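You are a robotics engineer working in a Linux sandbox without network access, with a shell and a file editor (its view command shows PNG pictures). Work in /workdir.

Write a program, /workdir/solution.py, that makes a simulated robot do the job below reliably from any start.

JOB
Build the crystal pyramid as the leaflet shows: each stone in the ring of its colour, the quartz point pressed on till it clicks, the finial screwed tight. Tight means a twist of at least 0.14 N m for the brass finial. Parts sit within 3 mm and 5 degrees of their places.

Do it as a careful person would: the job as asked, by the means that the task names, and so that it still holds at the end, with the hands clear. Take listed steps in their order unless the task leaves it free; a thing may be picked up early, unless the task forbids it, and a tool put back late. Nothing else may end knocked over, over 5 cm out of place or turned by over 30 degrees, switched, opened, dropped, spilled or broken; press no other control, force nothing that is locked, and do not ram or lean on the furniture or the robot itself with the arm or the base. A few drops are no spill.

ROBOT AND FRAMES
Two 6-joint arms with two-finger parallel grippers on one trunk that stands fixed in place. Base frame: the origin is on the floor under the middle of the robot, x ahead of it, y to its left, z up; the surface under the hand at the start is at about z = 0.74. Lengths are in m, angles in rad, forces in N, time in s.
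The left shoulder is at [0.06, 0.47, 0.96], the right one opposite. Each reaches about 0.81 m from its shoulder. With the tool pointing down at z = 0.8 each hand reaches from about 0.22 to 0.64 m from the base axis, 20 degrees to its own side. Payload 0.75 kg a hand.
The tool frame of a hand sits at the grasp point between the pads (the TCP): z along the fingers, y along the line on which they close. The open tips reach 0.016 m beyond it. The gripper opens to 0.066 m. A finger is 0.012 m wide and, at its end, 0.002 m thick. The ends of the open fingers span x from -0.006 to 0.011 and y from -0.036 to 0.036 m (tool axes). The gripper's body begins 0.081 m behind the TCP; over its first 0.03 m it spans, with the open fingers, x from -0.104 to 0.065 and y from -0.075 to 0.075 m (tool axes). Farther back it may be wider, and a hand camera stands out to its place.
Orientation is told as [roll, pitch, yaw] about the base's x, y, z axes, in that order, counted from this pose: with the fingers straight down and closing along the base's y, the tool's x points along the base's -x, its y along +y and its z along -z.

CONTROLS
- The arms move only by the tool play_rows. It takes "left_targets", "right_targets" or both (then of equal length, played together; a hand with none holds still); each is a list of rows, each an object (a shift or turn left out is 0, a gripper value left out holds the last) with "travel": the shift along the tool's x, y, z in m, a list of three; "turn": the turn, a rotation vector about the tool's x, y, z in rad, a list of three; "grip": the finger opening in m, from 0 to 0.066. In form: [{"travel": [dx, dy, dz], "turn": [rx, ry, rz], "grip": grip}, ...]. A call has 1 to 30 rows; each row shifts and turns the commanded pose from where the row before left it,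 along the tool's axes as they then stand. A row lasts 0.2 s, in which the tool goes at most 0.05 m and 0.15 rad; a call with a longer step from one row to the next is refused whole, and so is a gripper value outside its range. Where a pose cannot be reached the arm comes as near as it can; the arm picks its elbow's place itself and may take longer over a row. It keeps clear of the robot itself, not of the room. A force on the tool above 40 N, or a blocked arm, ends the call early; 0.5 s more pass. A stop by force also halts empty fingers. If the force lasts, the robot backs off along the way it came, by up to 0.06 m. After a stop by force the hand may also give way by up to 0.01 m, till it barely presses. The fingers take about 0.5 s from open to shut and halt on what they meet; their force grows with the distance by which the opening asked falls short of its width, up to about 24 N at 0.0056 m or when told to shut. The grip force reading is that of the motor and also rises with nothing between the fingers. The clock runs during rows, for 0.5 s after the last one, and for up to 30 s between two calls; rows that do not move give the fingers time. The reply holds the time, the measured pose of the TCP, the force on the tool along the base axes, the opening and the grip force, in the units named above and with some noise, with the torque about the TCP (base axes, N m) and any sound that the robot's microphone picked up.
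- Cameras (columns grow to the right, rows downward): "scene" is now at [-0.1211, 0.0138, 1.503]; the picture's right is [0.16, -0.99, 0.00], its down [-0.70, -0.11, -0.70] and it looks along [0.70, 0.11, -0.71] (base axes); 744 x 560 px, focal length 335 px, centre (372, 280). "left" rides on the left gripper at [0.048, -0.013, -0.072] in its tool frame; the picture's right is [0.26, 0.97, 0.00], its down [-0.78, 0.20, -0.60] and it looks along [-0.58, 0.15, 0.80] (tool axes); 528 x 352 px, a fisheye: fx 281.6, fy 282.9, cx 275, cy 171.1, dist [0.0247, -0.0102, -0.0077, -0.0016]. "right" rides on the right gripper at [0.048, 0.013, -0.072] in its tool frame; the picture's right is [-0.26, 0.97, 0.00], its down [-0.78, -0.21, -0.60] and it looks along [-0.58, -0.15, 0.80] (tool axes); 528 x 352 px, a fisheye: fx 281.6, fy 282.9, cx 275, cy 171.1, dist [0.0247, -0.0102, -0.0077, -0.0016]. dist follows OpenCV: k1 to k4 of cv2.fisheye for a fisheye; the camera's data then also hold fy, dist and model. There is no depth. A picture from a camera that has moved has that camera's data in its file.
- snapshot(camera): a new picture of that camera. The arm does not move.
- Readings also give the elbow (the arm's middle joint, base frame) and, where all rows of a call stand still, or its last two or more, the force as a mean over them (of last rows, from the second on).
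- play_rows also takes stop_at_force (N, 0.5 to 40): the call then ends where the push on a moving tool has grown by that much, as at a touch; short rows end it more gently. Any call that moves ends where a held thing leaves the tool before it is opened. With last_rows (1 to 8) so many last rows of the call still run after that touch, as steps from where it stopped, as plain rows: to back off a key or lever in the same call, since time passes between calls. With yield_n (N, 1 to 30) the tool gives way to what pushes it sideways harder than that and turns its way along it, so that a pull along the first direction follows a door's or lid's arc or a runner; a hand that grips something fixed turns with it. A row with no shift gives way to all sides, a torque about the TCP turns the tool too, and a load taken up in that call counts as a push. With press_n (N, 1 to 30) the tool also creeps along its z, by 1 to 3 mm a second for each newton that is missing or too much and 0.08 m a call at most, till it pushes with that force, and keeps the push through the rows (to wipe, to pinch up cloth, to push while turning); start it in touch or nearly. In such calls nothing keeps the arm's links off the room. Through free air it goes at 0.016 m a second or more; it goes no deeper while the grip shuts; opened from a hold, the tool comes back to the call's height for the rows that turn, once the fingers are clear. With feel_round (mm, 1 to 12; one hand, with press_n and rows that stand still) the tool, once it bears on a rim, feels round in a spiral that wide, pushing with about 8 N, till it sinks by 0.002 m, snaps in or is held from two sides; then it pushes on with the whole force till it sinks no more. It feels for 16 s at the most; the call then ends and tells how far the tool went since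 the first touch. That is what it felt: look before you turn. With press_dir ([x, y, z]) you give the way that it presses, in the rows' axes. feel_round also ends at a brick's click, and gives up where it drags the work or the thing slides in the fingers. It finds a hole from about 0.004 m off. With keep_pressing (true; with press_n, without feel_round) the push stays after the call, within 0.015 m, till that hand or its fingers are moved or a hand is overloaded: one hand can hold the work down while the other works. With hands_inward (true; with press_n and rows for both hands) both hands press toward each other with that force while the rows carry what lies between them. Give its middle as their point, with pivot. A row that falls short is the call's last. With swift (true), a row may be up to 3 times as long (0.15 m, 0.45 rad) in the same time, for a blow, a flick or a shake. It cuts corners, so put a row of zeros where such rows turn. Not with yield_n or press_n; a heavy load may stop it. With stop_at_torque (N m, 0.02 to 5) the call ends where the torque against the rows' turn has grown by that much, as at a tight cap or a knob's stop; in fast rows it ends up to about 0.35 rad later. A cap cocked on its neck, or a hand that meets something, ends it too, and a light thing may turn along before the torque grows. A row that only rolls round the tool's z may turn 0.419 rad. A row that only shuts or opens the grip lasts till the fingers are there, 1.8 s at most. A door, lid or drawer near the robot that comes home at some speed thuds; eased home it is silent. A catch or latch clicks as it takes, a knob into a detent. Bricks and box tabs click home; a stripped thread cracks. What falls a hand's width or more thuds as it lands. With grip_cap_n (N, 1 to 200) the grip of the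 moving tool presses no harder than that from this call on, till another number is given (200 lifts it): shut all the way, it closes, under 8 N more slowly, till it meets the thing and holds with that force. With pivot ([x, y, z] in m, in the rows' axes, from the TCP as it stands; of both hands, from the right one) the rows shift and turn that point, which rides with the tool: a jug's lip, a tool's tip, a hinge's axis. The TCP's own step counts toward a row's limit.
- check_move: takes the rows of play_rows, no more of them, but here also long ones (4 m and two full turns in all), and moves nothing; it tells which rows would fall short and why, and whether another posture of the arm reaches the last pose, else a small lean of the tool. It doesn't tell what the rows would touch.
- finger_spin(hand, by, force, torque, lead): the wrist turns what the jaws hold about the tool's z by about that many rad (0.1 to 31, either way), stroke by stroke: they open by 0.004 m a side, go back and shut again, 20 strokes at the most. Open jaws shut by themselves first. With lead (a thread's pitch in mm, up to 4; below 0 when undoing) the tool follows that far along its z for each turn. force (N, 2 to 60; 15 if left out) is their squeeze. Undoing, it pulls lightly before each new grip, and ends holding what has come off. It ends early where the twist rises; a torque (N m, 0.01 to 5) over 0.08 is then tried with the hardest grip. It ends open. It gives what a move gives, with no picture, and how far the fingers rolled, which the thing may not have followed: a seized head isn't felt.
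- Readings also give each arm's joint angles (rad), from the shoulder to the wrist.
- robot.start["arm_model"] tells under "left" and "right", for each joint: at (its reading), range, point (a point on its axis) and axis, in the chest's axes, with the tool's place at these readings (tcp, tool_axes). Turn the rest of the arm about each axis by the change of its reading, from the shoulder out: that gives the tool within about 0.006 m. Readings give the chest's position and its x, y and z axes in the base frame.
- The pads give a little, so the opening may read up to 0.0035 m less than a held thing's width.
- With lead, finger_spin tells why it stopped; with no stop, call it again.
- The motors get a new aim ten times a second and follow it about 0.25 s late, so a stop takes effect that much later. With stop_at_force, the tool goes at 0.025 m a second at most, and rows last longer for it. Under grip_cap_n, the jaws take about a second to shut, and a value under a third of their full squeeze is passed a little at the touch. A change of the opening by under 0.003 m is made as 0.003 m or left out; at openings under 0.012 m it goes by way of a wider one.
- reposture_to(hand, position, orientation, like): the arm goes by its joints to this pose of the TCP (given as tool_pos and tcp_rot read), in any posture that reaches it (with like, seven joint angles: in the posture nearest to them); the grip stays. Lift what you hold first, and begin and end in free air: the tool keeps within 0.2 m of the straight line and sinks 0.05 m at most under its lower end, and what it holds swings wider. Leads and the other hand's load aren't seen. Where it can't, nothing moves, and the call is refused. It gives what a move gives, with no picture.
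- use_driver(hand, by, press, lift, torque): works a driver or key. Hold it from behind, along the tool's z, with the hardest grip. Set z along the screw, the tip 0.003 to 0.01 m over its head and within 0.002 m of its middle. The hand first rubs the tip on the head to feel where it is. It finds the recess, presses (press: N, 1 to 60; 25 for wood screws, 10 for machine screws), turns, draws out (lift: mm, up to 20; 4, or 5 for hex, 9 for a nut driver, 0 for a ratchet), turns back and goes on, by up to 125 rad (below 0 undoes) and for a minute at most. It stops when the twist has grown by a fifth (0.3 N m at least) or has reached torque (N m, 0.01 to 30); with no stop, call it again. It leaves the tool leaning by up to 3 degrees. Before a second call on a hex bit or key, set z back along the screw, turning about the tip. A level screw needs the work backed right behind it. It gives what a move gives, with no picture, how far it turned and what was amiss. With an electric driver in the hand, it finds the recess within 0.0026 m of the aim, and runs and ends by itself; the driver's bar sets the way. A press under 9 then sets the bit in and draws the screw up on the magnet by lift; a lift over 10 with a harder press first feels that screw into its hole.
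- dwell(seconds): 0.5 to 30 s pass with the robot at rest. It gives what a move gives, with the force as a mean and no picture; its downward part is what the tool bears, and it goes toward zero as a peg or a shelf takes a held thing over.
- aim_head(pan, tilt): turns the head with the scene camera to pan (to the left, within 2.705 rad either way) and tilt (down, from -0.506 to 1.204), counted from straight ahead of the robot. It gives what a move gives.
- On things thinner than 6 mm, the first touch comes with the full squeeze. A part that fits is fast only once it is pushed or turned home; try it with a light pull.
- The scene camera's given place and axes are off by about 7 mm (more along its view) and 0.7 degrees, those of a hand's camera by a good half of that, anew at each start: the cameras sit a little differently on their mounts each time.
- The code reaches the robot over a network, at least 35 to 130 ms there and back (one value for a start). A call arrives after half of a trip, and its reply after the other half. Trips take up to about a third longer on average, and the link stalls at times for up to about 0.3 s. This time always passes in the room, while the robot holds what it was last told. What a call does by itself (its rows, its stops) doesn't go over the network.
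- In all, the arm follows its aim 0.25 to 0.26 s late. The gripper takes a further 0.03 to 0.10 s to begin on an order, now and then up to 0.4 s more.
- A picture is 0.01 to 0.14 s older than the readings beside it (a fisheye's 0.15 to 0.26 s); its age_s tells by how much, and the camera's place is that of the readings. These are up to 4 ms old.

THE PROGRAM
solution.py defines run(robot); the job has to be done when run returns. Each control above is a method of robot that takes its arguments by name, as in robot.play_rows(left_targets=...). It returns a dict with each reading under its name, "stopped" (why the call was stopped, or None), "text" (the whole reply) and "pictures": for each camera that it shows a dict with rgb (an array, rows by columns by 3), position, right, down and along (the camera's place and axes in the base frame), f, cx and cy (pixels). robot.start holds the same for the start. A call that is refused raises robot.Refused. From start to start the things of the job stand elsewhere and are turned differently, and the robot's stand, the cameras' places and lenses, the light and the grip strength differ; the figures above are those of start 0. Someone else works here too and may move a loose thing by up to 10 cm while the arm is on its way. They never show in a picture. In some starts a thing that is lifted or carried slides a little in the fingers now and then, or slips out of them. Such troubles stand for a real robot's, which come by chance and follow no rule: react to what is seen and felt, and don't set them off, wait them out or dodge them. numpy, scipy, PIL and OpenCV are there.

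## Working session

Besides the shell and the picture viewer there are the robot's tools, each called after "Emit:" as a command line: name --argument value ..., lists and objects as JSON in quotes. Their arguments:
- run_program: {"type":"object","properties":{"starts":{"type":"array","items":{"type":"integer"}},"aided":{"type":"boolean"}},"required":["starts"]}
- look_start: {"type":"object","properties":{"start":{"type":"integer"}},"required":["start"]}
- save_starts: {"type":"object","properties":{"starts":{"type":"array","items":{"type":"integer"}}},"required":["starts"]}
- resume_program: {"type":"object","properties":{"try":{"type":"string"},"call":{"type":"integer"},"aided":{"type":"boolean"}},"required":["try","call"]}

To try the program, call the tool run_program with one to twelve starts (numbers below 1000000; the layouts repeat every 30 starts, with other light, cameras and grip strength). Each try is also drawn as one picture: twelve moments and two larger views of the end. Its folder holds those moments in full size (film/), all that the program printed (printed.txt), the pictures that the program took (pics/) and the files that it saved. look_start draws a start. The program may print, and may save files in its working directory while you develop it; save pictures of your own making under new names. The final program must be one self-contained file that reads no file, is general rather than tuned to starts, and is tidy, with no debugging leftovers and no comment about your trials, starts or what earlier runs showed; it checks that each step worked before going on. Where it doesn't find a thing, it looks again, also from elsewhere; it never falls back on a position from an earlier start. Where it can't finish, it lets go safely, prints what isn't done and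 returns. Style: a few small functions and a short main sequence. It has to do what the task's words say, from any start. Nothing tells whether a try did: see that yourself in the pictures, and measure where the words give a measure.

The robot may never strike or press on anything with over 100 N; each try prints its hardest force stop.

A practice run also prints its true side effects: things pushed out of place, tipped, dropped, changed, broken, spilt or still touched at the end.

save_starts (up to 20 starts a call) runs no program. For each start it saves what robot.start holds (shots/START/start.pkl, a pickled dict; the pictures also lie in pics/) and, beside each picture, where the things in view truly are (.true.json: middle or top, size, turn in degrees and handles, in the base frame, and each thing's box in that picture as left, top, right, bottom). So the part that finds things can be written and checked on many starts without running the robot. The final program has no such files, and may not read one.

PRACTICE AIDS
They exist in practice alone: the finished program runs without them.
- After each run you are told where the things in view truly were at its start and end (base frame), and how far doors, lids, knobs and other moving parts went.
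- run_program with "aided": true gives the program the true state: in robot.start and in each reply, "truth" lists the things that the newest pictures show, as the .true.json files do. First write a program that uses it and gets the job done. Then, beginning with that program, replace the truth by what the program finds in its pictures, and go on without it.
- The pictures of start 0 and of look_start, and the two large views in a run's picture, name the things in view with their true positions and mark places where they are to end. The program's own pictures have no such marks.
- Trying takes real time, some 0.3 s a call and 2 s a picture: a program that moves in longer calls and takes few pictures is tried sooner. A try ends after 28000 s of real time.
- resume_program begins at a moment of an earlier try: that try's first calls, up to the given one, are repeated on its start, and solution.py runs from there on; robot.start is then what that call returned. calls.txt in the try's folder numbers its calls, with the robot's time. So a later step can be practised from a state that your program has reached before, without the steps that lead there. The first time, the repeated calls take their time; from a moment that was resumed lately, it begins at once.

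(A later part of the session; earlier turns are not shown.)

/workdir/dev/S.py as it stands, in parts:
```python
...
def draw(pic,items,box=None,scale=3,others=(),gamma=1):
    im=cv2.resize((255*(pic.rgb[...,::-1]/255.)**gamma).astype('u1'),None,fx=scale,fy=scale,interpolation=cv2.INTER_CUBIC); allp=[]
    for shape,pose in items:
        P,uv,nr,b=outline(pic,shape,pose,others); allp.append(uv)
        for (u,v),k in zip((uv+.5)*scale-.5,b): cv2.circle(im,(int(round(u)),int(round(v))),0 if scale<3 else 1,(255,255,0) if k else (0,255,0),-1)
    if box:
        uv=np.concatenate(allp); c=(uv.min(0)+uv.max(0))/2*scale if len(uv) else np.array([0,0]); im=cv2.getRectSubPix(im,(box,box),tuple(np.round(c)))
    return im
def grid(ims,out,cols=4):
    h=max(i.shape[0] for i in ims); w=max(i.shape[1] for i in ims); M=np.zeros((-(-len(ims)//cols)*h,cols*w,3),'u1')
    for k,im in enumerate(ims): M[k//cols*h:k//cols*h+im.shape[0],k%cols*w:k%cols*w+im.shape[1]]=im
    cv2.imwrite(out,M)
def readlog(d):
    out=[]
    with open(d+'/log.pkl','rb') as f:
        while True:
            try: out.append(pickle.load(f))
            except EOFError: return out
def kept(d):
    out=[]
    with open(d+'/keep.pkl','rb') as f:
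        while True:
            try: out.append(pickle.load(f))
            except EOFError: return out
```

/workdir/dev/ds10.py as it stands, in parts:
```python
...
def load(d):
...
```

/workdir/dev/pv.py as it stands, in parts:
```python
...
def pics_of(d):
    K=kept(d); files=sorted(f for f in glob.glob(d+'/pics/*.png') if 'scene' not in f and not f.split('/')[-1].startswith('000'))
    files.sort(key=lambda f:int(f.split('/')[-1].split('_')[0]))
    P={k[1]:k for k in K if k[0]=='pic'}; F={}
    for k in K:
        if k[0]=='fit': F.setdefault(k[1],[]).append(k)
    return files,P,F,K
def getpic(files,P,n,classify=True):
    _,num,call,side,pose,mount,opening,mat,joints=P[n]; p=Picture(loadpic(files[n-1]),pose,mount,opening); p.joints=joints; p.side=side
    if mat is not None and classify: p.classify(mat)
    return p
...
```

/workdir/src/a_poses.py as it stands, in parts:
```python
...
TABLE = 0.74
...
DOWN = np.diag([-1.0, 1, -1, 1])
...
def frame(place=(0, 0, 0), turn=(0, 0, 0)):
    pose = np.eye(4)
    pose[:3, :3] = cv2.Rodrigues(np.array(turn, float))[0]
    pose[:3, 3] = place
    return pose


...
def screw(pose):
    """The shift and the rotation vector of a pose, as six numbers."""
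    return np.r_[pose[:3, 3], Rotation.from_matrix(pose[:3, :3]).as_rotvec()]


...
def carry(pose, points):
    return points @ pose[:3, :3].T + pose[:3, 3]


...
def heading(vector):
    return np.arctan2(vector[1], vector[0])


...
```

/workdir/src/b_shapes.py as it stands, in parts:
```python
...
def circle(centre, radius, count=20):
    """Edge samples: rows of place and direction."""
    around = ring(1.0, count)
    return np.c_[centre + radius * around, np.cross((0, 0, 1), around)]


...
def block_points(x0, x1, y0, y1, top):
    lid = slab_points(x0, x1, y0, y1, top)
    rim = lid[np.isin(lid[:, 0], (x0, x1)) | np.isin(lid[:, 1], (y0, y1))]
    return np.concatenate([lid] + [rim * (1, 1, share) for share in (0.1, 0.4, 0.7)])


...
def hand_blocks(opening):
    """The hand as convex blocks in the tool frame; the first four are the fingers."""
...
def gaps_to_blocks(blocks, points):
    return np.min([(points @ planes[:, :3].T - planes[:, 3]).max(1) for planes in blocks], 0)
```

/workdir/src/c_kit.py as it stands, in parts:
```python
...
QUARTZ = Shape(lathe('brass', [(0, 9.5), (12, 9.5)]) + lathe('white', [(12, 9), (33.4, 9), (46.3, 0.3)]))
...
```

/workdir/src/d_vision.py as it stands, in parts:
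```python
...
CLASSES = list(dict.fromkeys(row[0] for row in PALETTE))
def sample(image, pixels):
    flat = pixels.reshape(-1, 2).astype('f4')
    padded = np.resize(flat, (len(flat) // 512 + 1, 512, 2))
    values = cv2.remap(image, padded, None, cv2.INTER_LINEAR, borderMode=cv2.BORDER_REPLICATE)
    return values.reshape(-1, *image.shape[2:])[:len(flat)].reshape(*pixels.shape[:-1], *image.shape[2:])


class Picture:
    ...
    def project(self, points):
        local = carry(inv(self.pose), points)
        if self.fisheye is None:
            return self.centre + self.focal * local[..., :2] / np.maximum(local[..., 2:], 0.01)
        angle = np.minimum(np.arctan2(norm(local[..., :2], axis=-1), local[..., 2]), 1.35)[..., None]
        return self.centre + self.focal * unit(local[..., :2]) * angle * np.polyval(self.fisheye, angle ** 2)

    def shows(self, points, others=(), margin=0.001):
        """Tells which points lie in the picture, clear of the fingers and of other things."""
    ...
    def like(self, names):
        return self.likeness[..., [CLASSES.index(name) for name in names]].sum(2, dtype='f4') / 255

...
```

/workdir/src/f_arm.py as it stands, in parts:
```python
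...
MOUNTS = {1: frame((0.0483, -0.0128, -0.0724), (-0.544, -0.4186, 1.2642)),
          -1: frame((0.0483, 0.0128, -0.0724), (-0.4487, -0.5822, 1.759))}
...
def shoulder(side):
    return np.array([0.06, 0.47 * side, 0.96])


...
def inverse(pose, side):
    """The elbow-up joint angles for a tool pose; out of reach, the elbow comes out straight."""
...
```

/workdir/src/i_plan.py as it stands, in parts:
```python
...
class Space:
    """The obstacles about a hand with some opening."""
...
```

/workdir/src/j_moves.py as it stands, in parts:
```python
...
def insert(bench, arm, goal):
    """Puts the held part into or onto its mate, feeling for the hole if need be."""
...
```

View /tmp/v.png

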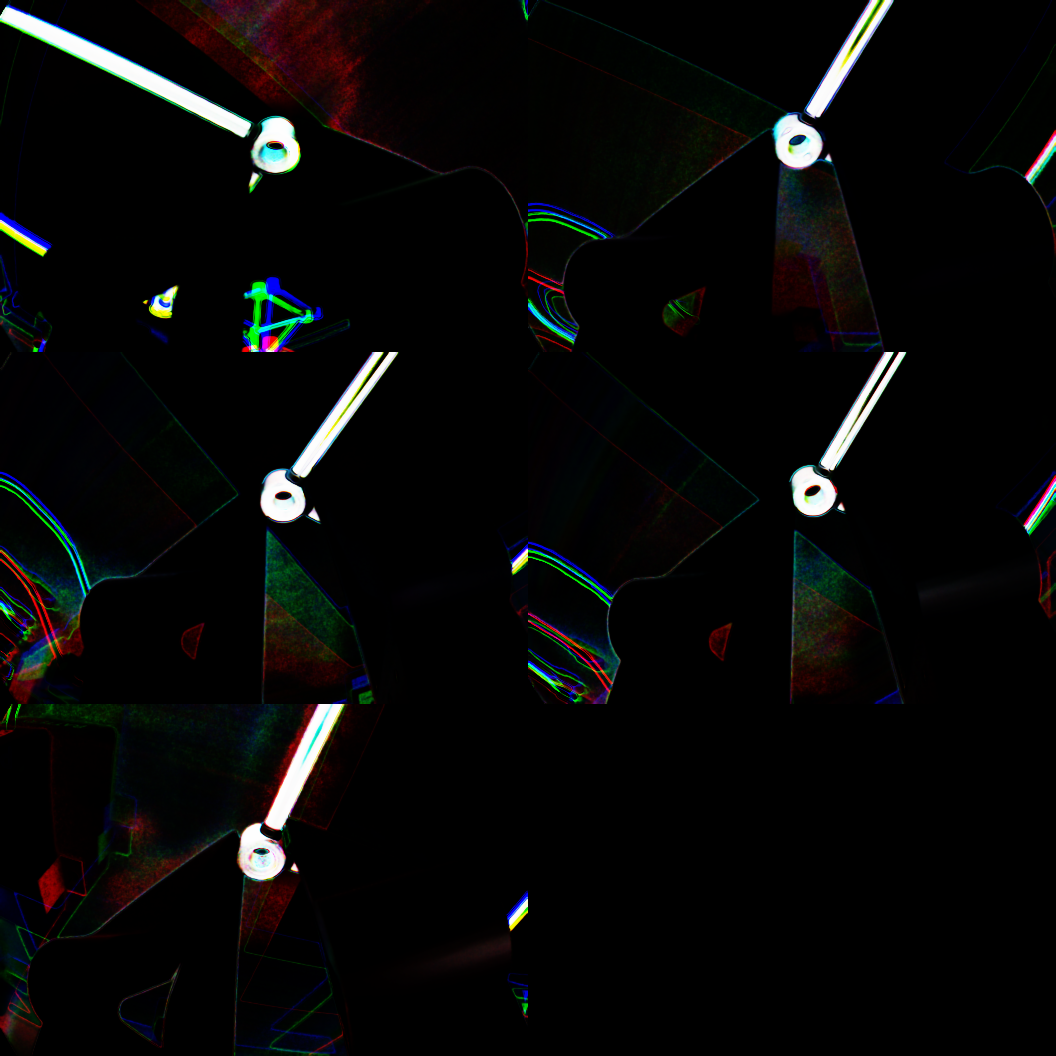

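```bash
cd /workdir; cat > /tmp/t3.py <<'EOF'
import sys; sys.path.insert(0,'dev')
from S import *
T=np.array(pickle.load(open('/tmp/deck.pkl','rb')))
def gap(p,X,Z,Zl):
    dx=p[...,0]-X; dz=np.maximum(p[...,2]-Z,Zl-p[...,2])
    return np.where((dx>0)&(dz>0),np.hypot(dx,dz),np.maximum(dx,dz))
def model(v,n):
    S_=v[3:].reshape(n,4); P=np.einsum('nij,kj->nki',T[:,:3,:3],S_[:,:3])+T[:,None,:3,3]
    return (gap(P,*v[:3])-S_[:,3]).min(1)
# my own blocks against a box with free X,Z
for X in (0.14,0.15,0.16):
  for Z in (0.87,0.89,0.91,0.93,0.95):
    D=np.r_[block_points(0.1,X,-0.1,0.45,Z-TABLE)]+(0,0,TABLE); D=D[D[:,0]>X-0.03]
    sp=Space([D],0.066); sp2=Space([D],0.02)
    g=np.array([gaps_to_blocks(sp.blocks[4:],carry(inv(t),D)).min() for t in T]); print(X,Z,np.percentile(g*1e3,[0,5,25,50,75,95,100]))
tilt=np.degrees(np.arccos(-T[:,2,2]))
o=[(round(t[2,3],3),int(np.degrees(heading(-t[:,0]))),int(t[0,3]*1e3)) for t in T[tilt<1]]
for z in sorted({x[0] for x in o}): print(z,sorted([x[1:] for x in o if x[0]==z]))
EOF
python3 /tmp/t3.py
```

```text
0.14 0.87 [-16.56  -5.29  16.19  22.79  31.1   53.07  81.37]
0.14 0.89 [-24.85 -11.15   7.94  20.47  29.    41.    74.77]
0.14 0.91 [-29.33 -14.19   4.    17.7   24.18  33.13  63.33]
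0.14 0.93 [-31.97 -20.     0.62  13.44  24.25  34.14  52.65]
0.14 0.95 [-31.89 -20.47  -2.65  13.2   24.34  33.19  57.72]
0.15 0.87 [-16.32 -10.41  10.2   18.38  26.3   49.    74.78]
0.15 0.89 [-24.54 -12.97   3.69  13.85  22.01  41.    68.1 ]
0.15 0.91 [-31.84 -15.91  -0.83   9.81  20.06  25.37  56.7 ]
0.15 0.93 [-31.87 -21.62  -6.11   7.95  17.93  26.67  46.07]
0.15 0.95 [-31.96 -23.76  -8.61   5.64  17.48  26.19  51.13]
0.16 0.87 [-18.11 -10.72   4.47  11.94  22.98  49.    67.65]
0.16 0.89 [-29.72 -15.    -1.07   7.05  15.32  35.29  61.45]
0.16 0.91 [-31.58 -18.03  -4.43   4.64  13.05  21.    49.61]
0.16 0.93 [-31.87 -24.85  -9.3    3.03  10.53  20.65  39.48]
0.16 0.95 [-31.55 -25.88 -12.     2.26  10.9   19.95  44.55]
0.755 [(-174, 211), (-150, 229), (-148, 231), (-136, 241), (-125, 250), (-118, 252), (-114, 254), (-111, 254), (-85, 255), (-82, 254), (-56, 248), (-51, 245), (-38, 238), (-12, 242), (14, 238), (18, 234), (34, 235), (56, 249), (78, 255), (98, 255)]
0.775 [(-173, 211), (-152, 229), (-138, 237), (-124, 241), (-89, 239), (-85, 239), (-71, 244), (-51, 241), (-43, 239), (-43, 239), (-35, 235), (-23, 228), (-16, 221), (-16, 222), (0, 206), (4, 212), (15, 219), (23, 225), (49, 242), (54, 243), (70, 244), (72, 243), (86, 240), (86, 240), (94, 240)]
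0.81 [(-171, 201), (-147, 220), (-126, 228), (-122, 229), (-104, 232), (-86, 232), (-75, 232), (-65, 234), (-62, 229), (-36, 223), (-29, 217), (13, 206), (28, 217), (48, 228), (52, 229), (80, 232), (93, 231), (97, 231), (155, 216), (168, 205), (176, 198)]
0.85 [(-173, 185), (-173, 185), (-170, 188), (-160, 191), (-143, 201), (-136, 205), (-133, 206), (-125, 209), (-124, 210), (-101, 214), (-98, 213), (-86, 213), (-61, 213), (-61, 215), (-20, 198), (-14, 195), (-12, 193), (-2, 189), (5, 192), (36, 206), (47, 210), (74, 215), (77, 215), (82, 213), (88, 213), (151, 195), (164, 190), (169, 188)]
```

```bash
cd /workdir; cat > /tmp/t4.py <<'EOF'
import sys; sys.path.insert(0,'dev')
from S import *
T=np.array(pickle.load(open('/tmp/deck.pkl','rb')))
def gap(p,X,Z):
    dx=p[...,0]-X; dz=p[...,2]-Z
    return np.where((dx>0)&(dz>0),np.hypot(dx,dz),np.maximum(dx,dz))
def caps(v):
    # capsules: rows (a, b, r); mirrored in y
    C=v[2:].reshape(-1,7); out=[]
    for c in C:
        pts=np.linspace(c[:3],c[3:6],7); pts=np.r_[pts,pts*(1,-1,1)]
        P=np.einsum('nij,kj->nki',T[:,:3,:3],pts)+T[:,None,:3,3]
        out.append(gap(P,*v[:2]).min(1)-c[6])
    return np.array(out)
v0=np.array([.155,.87, 0,.04,0.01,0,.05,-.07,.02,  0,.07,-.09,0,.07,-.11,.025, .05,.01,-.085,.03,.01,-.12,.025, -.085,.015,-.12,-.05,.015,-.14,.03, 0,0,-.1,0,0,-.25,.04])
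best=None
rs=np.random.RandomState(0)
for Z in (0.80,0.83,0.85,0.87,0.89):
  for k in range(3):
    v=v0+rs.randn(len(v0))*0.005*k; v[1]=Z
    r=least_squares(lambda x:np.r_[caps(x).min(0)/0.002,(x-v)/0.03],v,loss='soft_l1')
    if best is None or r.cost<best.cost: best=r
print(best.cost,best.x[:2]*1e3); print(best.x[2:].reshape(-1,7)*1e3); G=caps(best.x); print(np.bincount(G.argmin(0)),np.percentile(G.min(0)*1e3,[0,5,25,50,75,95,100]))
EOF
python3 /tmp/t4.py
```

```text
75.67128529119844 [183.59 846.4 ]
[[   0.91   31.72   14.07   20.14   56.2   -43.09   -2.08]
 [  16.56   48.18  -83.33   -4.57   59.27  -96.46   14.75]
 [  55.78   -0.    -77.7    24.49    3.62 -103.89    4.54]
 [ -86.81   10.19 -129.62  -45.35   20.79 -131.85   13.34]
 [ -16.38  -51.16  -39.94   -5.58   -8.85 -247.73    3.77]]
[109  61  15   8  37] [-10.66  -3.51  -0.86  -0.05   1.12   2.74   6.91]
```

```bash
cd /workdir; cat > /tmp/t5.py <<'EOF'
import sys; sys.path.insert(0,'dev')
from S import *
T=np.array(pickle.load(open('/tmp/deck.pkl','rb')))
bl=hand_blocks(0.066)
for X in (0.17,0.175,0.18,0.185):
  for Z in (0.835,0.845,0.855):
    D=np.array([(X,y,z) for y in np.arange(-0.1,0.45,0.006) for z in np.arange(Z,0.72,-0.008)]+[(x,y,Z) for y in np.arange(-0.1,0.45,0.006) for x in np.arange(X,0.1,-0.01)])
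    g=np.array([gaps_to_blocks(bl,carry(inv(t),D[np.abs(D[:,1]-t[1,3])<0.13])).min() for t in T]); print(X,Z,np.percentile(g*1e3,[0,5,25,50,75,95,100]))
for run,n,side in (('011_start35',534,'left'),('011_start35',756,'right')):
    o=[l for l in readlog('runs/'+run) if l[0]==n][0][3]; t=frame(o[side+'_tool_pos'],Rotation.from_euler('xyz',o[side+'_tcp_rot']).as_rotvec())@DOWN
    X,Z=.18,.845; D=np.array([(X,y,z) for y in np.arange(-0.3,0.45,0.006) for z in np.arange(Z,0.72,-0.008)]+[(x,y,Z) for y in np.arange(-0.3,0.45,0.006) for x in np.arange(X,0.1,-0.01)])
    print(t[:3,3],o[side+'_tcp_rot'],[gaps_to_blocks(hand_blocks(w),carry(inv(t),D)).min()*1e3 for w in (0.066,o[side+'_width'])])
EOF
python3 /tmp/t5.py
```

```text
0.17 0.835 [-12.83  -3.2    1.93   4.66   6.28   8.7   11.65]
0.17 0.845 [-11.44  -4.62  -1.     2.43   4.82   7.78   9.37]
0.17 0.855 [-14.68  -8.71  -3.2    0.     2.25   6.53   8.79]
0.175 0.835 [-15.89  -6.03  -1.     1.05   2.76   4.57   7.01]
0.175 0.845 [-14.49  -7.69  -3.19  -1.     0.83   3.89   5.59]
0.175 0.855 [-18.02 -10.76  -5.29  -3.29   0.     2.37   5.05]
0.18 0.835 [-16.31  -8.66  -4.27  -1.36   0.46   1.66   2.85]
0.18 0.845 [-15.45 -10.16  -6.57  -3.07  -1.9   -0.23   1.55]
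0.18 0.855 [-21.13 -11.    -8.23  -4.68  -2.8   -0.34   1.  ]
0.185 0.835 [-16.04 -11.    -7.51  -5.33  -0.3    1.95   2.97]
0.185 0.845 [-17.53 -12.48  -9.38  -6.4   -3.04  -1.54  -0.38]
0.185 0.855 [-23.52 -13.48 -10.15  -7.31  -4.8   -3.16  -1.34]
[0.27 0.11 0.78] [-0.047, -0.311, 0.096] [np.float64(-4.839498537805853), np.float64(-4.839498537805853)]
[ 0.27 -0.03  0.77] [0.007, -0.064, 0.021] [np.float64(14.646534741520224), np.float64(14.646534741520224)]
```

```bash
cd /workdir
cat > /tmp/t6.py <<'EOF'
import sys; sys.path.insert(0,'dev')
from S import *
from plot import plot
out=[]
for run in ('011_start35','011_start36','011_start37'):
    st=[k for k in kept('runs/'+run) if k[0]=='state'][-1][4]
    for a in st['arms']: print(run,a['name'],'tool',screw(a['tool'])*1e3,'mount',(a['mount']-MOUNTS[a['side']])[:3,3]*1e3)
    cmd={'left':None,'right':None}; prev={}
    for n,name,kw,o in readlog('runs/'+run):
        if name=='snapshot': continue
        for h,side in (('left',1),('right',-1)):
            if h+'_tool_pos' not in o: continue
            q=inverse(frame(o[h+'_tool_pos'],Rotation.from_euler('xyz',o[h+'_tcp_rot']).as_rotvec())@DOWN,side)
            if name=='reposture_to' and kw['hand']==h: cmd[h]=frame(kw['position'],Rotation.from_euler('xyz',kw['orientation']).as_rotvec())@DOWN
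            elif name=='play_rows' and h+'_targets' in kw and cmd[h] is not None:
                if o['stopped'] or 'press_n' in kw or any('out of reach' in k for k in o): cmd[h]=None
                else:
                    c0=inverse(cmd[h],side)
                    for r in kw[h+'_targets']: cmd[h]=cmd[h]@frame(r['travel'],r['turn'])
                    c=inverse(cmd[h],side)
                    out.append(dict(run=run,n=n,h=h,c0=c0,c=c,q0=prev[h],q=q,rows=len(kw[h+'_targets']),r=norm(cmd[h][:2,3]-shoulder(side)[:2]),t=o['t'],saf='stop_at_force' in kw))
            prev[h]=q
pickle.dump(out,open('/tmp/moves.pkl','wb'))
panels=[]
for j in (0,1,2,4):
    for run in ('011_start35','011_start36'):
        O=[m for m in out if m['run']==run and m['h']=='left' and np.abs(m['c']-m['c0']).max()<0.35]
        panels.append((f'{run} J{j+1} lag vs move',[([np.clip((m['q']-m['q0'])[j]*1e3,-60,60) for m in O if lo<m['r']<hi],[(m['c']-m['q'])[j]*1e3 for m in O if lo<m['r']<hi]) for lo,hi in ((0,0.4),(0.4,0.48),(0.48,1))]))
import inspect,plot as P; print(inspect.getsource(P)[:900])
pickle.dump(panels,open('/tmp/panels.pkl','wb'))
EOF
python3 /tmp/t6.py
```

```text
011_start35 left tool [-0.12 -0.15 -0.21 -3.95  2.24  0.  ] mount [-0.42  2.82 -0.41]
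011_start35 right tool [-0.5   0.67 -0.48  1.38 -7.47  0.  ] mount [1.91 0.93 3.46]
011_start36 left tool [-0.26 -0.66 -1.71 -5.93 -6.88  0.  ] mount [3.08 1.33 3.18]
011_start36 right tool [-0.14  0.13 -2.46  0.   -0.53  0.  ] mount [ 6.44 -3.34 -3.81]
011_start37 left tool [-0.33  0.02 -1.5   0.91 -3.85  0.  ] mount [-2.42  2.41  0.9 ]
011_start37 right tool [ 0.23 -0.05  0.01  3.31 -8.73  0.  ] mount [ 2.72  2.39 -1.47]
import numpy as np, cv2
def plot(panels,out,cols=3,w=520,h=360):
    ims=[]
    for title,series in panels:
        im=np.full((h,w,3),255,'u1'); X=np.concatenate([s[0] for s in series]); Y=np.concatenate([s[1] for s in series])
        x0,x1,y0,y1=X.min(),X.max()+1e-9,Y.min(),Y.max()+1e-9
        f=lambda x,y:(int(45+(x-x0)/(x1-x0)*(w-55)),int(h-25-(y-y0)/(y1-y0)*(h-50)))
        for lo,hi,ax in((x0,x1,0),(y0,y1,1)):
            st=10**np.floor(np.log10((hi-lo)/4)); st*=[k for k in(1,2,5,10) if (hi-lo)/(st*k)<=10][0]
            for v in np.arange(np.ceil(lo/st),hi/st)*st:
                a,b=(f(v,y0),f(v,y1)) if ax==0 else (f(x0,v),f(x1,v)); cv2.line(im,a,b,(215,215,215),1)
                cv2.putText(im,'%g'%round(v,6),(a[0]-10,h-8) if ax==0 else (2,a[1]+4),0,.38,(0,0,0),1)
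        for k,(x,y) in enumerate(series):
            c=[(200,0,0),(0,0,220),(0,150,0),(0,140,220),(180,0,180),(
```

```bash
cd /workdir; cat > /tmp/t7.py <<'EOF'
import pickle,numpy as np,cv2
out=pickle.load(open('/tmp/moves.pkl','rb'))
W,H=380,250; M=np.full((H*2,W*4,3),255,'u1')
for a,j in enumerate((0,1,2,4)):
  for b,run in enumerate(('011_start35','011_start36')):
    im=M[b*H:(b+1)*H,a*W:(a+1)*W]
    f=lambda x,y:(int(W/2+x*W/130),int(H/2-y*H/70))
    for v in range(-60,61,20): cv2.line(im,f(v,-35),f(v,35),(220,220,220) if v else (0,0,0))
    for v in range(-30,31,10): cv2.line(im,f(-65,v),f(65,v),(220,220,220) if v else (0,0,0))
    for m in out:
        if m['run']==run and np.abs(m['c']-m['c0']).max()<0.35 and m['h']=='left':
            cv2.circle(im,f(np.clip((m['q']-m['q0'])[j]*1e3,-62,62),(m['c']-m['q'])[j]*1e3),2,(200,0,0) if m['r']<.4 else (0,150,0) if m['r']<.48 else (0,0,220),-1)
    cv2.putText(im,f'{run} J{j+1}',(5,15),0,.5,(0,0,0))
cv2.imwrite('/tmp/v.png',M)
EOF
python3 /tmp/t7.py
```

```text
(no output)
```

View /tmp/v.png

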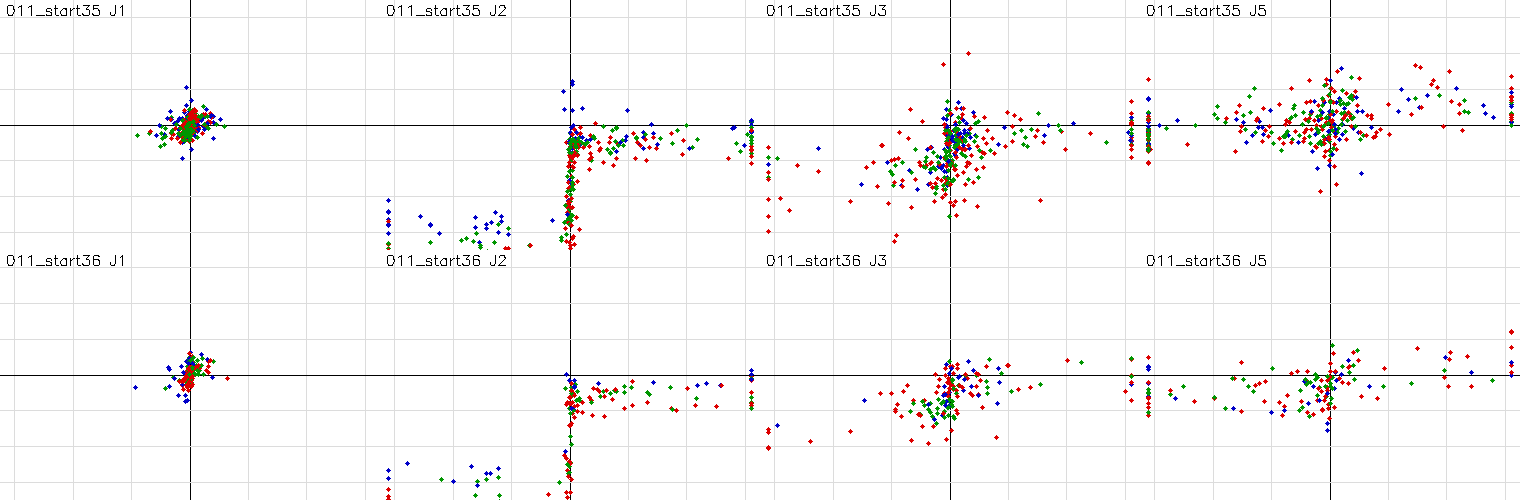

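```bash
cd /workdir; cat > /tmp/t8.py <<'EOF'
import sys; sys.path.insert(0,'dev')
from pv import *
ims=[]
for run in ('011_start35','011_start36','011_start37'):
    files,P,F,K=pics_of('runs/'+run)
    for n,fs in F.items():
        fs=[f for f in fs if f[2]=='QUARTZ' and f[5]>0.5]
        if not fs or n>len(files): continue
        f=fs[-1]; p=getpic(files,P,n); p.pose=f[6]; mat=P[n][7]
        pts=carry(f[4],np.array([pl for c,pl in QUARTZ.spots if c=='white'])); uv=p.project(pts[p.shows(pts)])
        logs=np.log((sample(cv2.GaussianBlur(p.rgb.astype('f4'),(0,0),.6),uv)+6)/(mat+6)); tr=logs@np.array([[1,1,.5],[0,-2,.5],[-1,1,0]])
        print(run,n,len(uv),tr.mean(0),tr.std(0),[ (c,round(float(sample(p.like([c]),uv).mean()),2)) for c in CLASSES if sample(p.like([c]),uv).mean()>.1])
        ims.append(draw(p,[(QUARTZ,f[4])],200,1.5))
grid(ims,'/tmp/v.png',5)
EOF
python3 /tmp/t8.py
```

```text
011_start35 56 10 [-0.08  0.13  0.07] [0.02 0.02 0.05] [('white', 0.98)]
011_start35 57 10 [-0.23  0.14 -0.54] [0.03 0.02 0.19] [('black', 0.78), ('white', 0.15)]
011_start35 58 10 [-0.13  0.17 -0.86] [0.05 0.03 0.3 ] [('black', 0.88)]
011_start35 59 10 [-0.12  0.15 -0.83] [0.06 0.04 0.31] [('black', 0.82)]
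011_start36 54 10 [-0.06  0.13 -0.04] [0.02 0.01 0.1 ] [('white', 0.98)]
011_start36 55 10 [-0.07  0.13 -0.29] [0.03 0.02 0.19] [('black', 0.17), ('white', 0.78)]
011_start36 56 10 [-0.01  0.13 -0.21] [0.04 0.02 0.25] [('black', 0.15), ('white', 0.77)]
011_start36 57 10 [ 0.    0.12 -0.2 ] [0.04 0.02 0.24] [('black', 0.14), ('white', 0.75)]
011_start37 49 10 [ 0.06  0.1  -0.04] [0.02 0.01 0.07] [('white', 0.71), ('copper', 0.15)]
```

View /tmp/v.png

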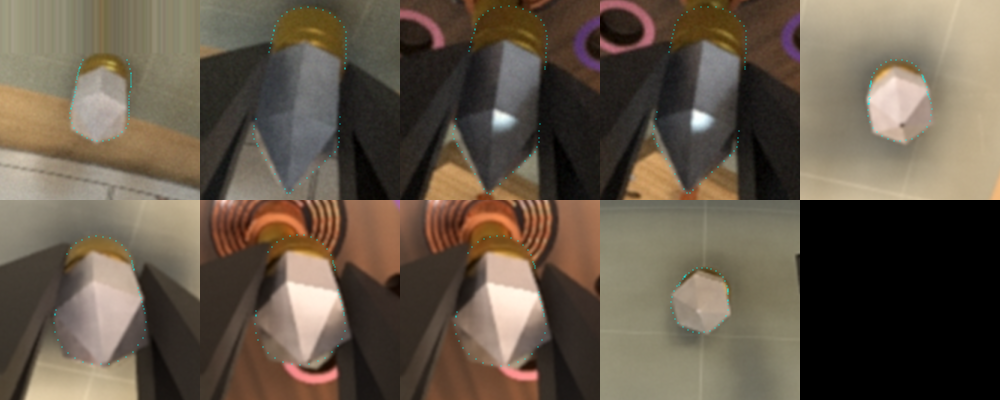

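```bash
cd /workdir && wc -l src/*.py
```

```text
   87 src/a_poses.py
  148 src/b_shapes.py
   84 src/c_kit.py
  172 src/d_vision.py
   66 src/e_survey.py
  161 src/f_arm.py
   70 src/g_calib.py
  121 src/h_bench.py
  133 src/i_plan.py
  142 src/j_moves.py
  127 src/k_job.py
 1311 total
```

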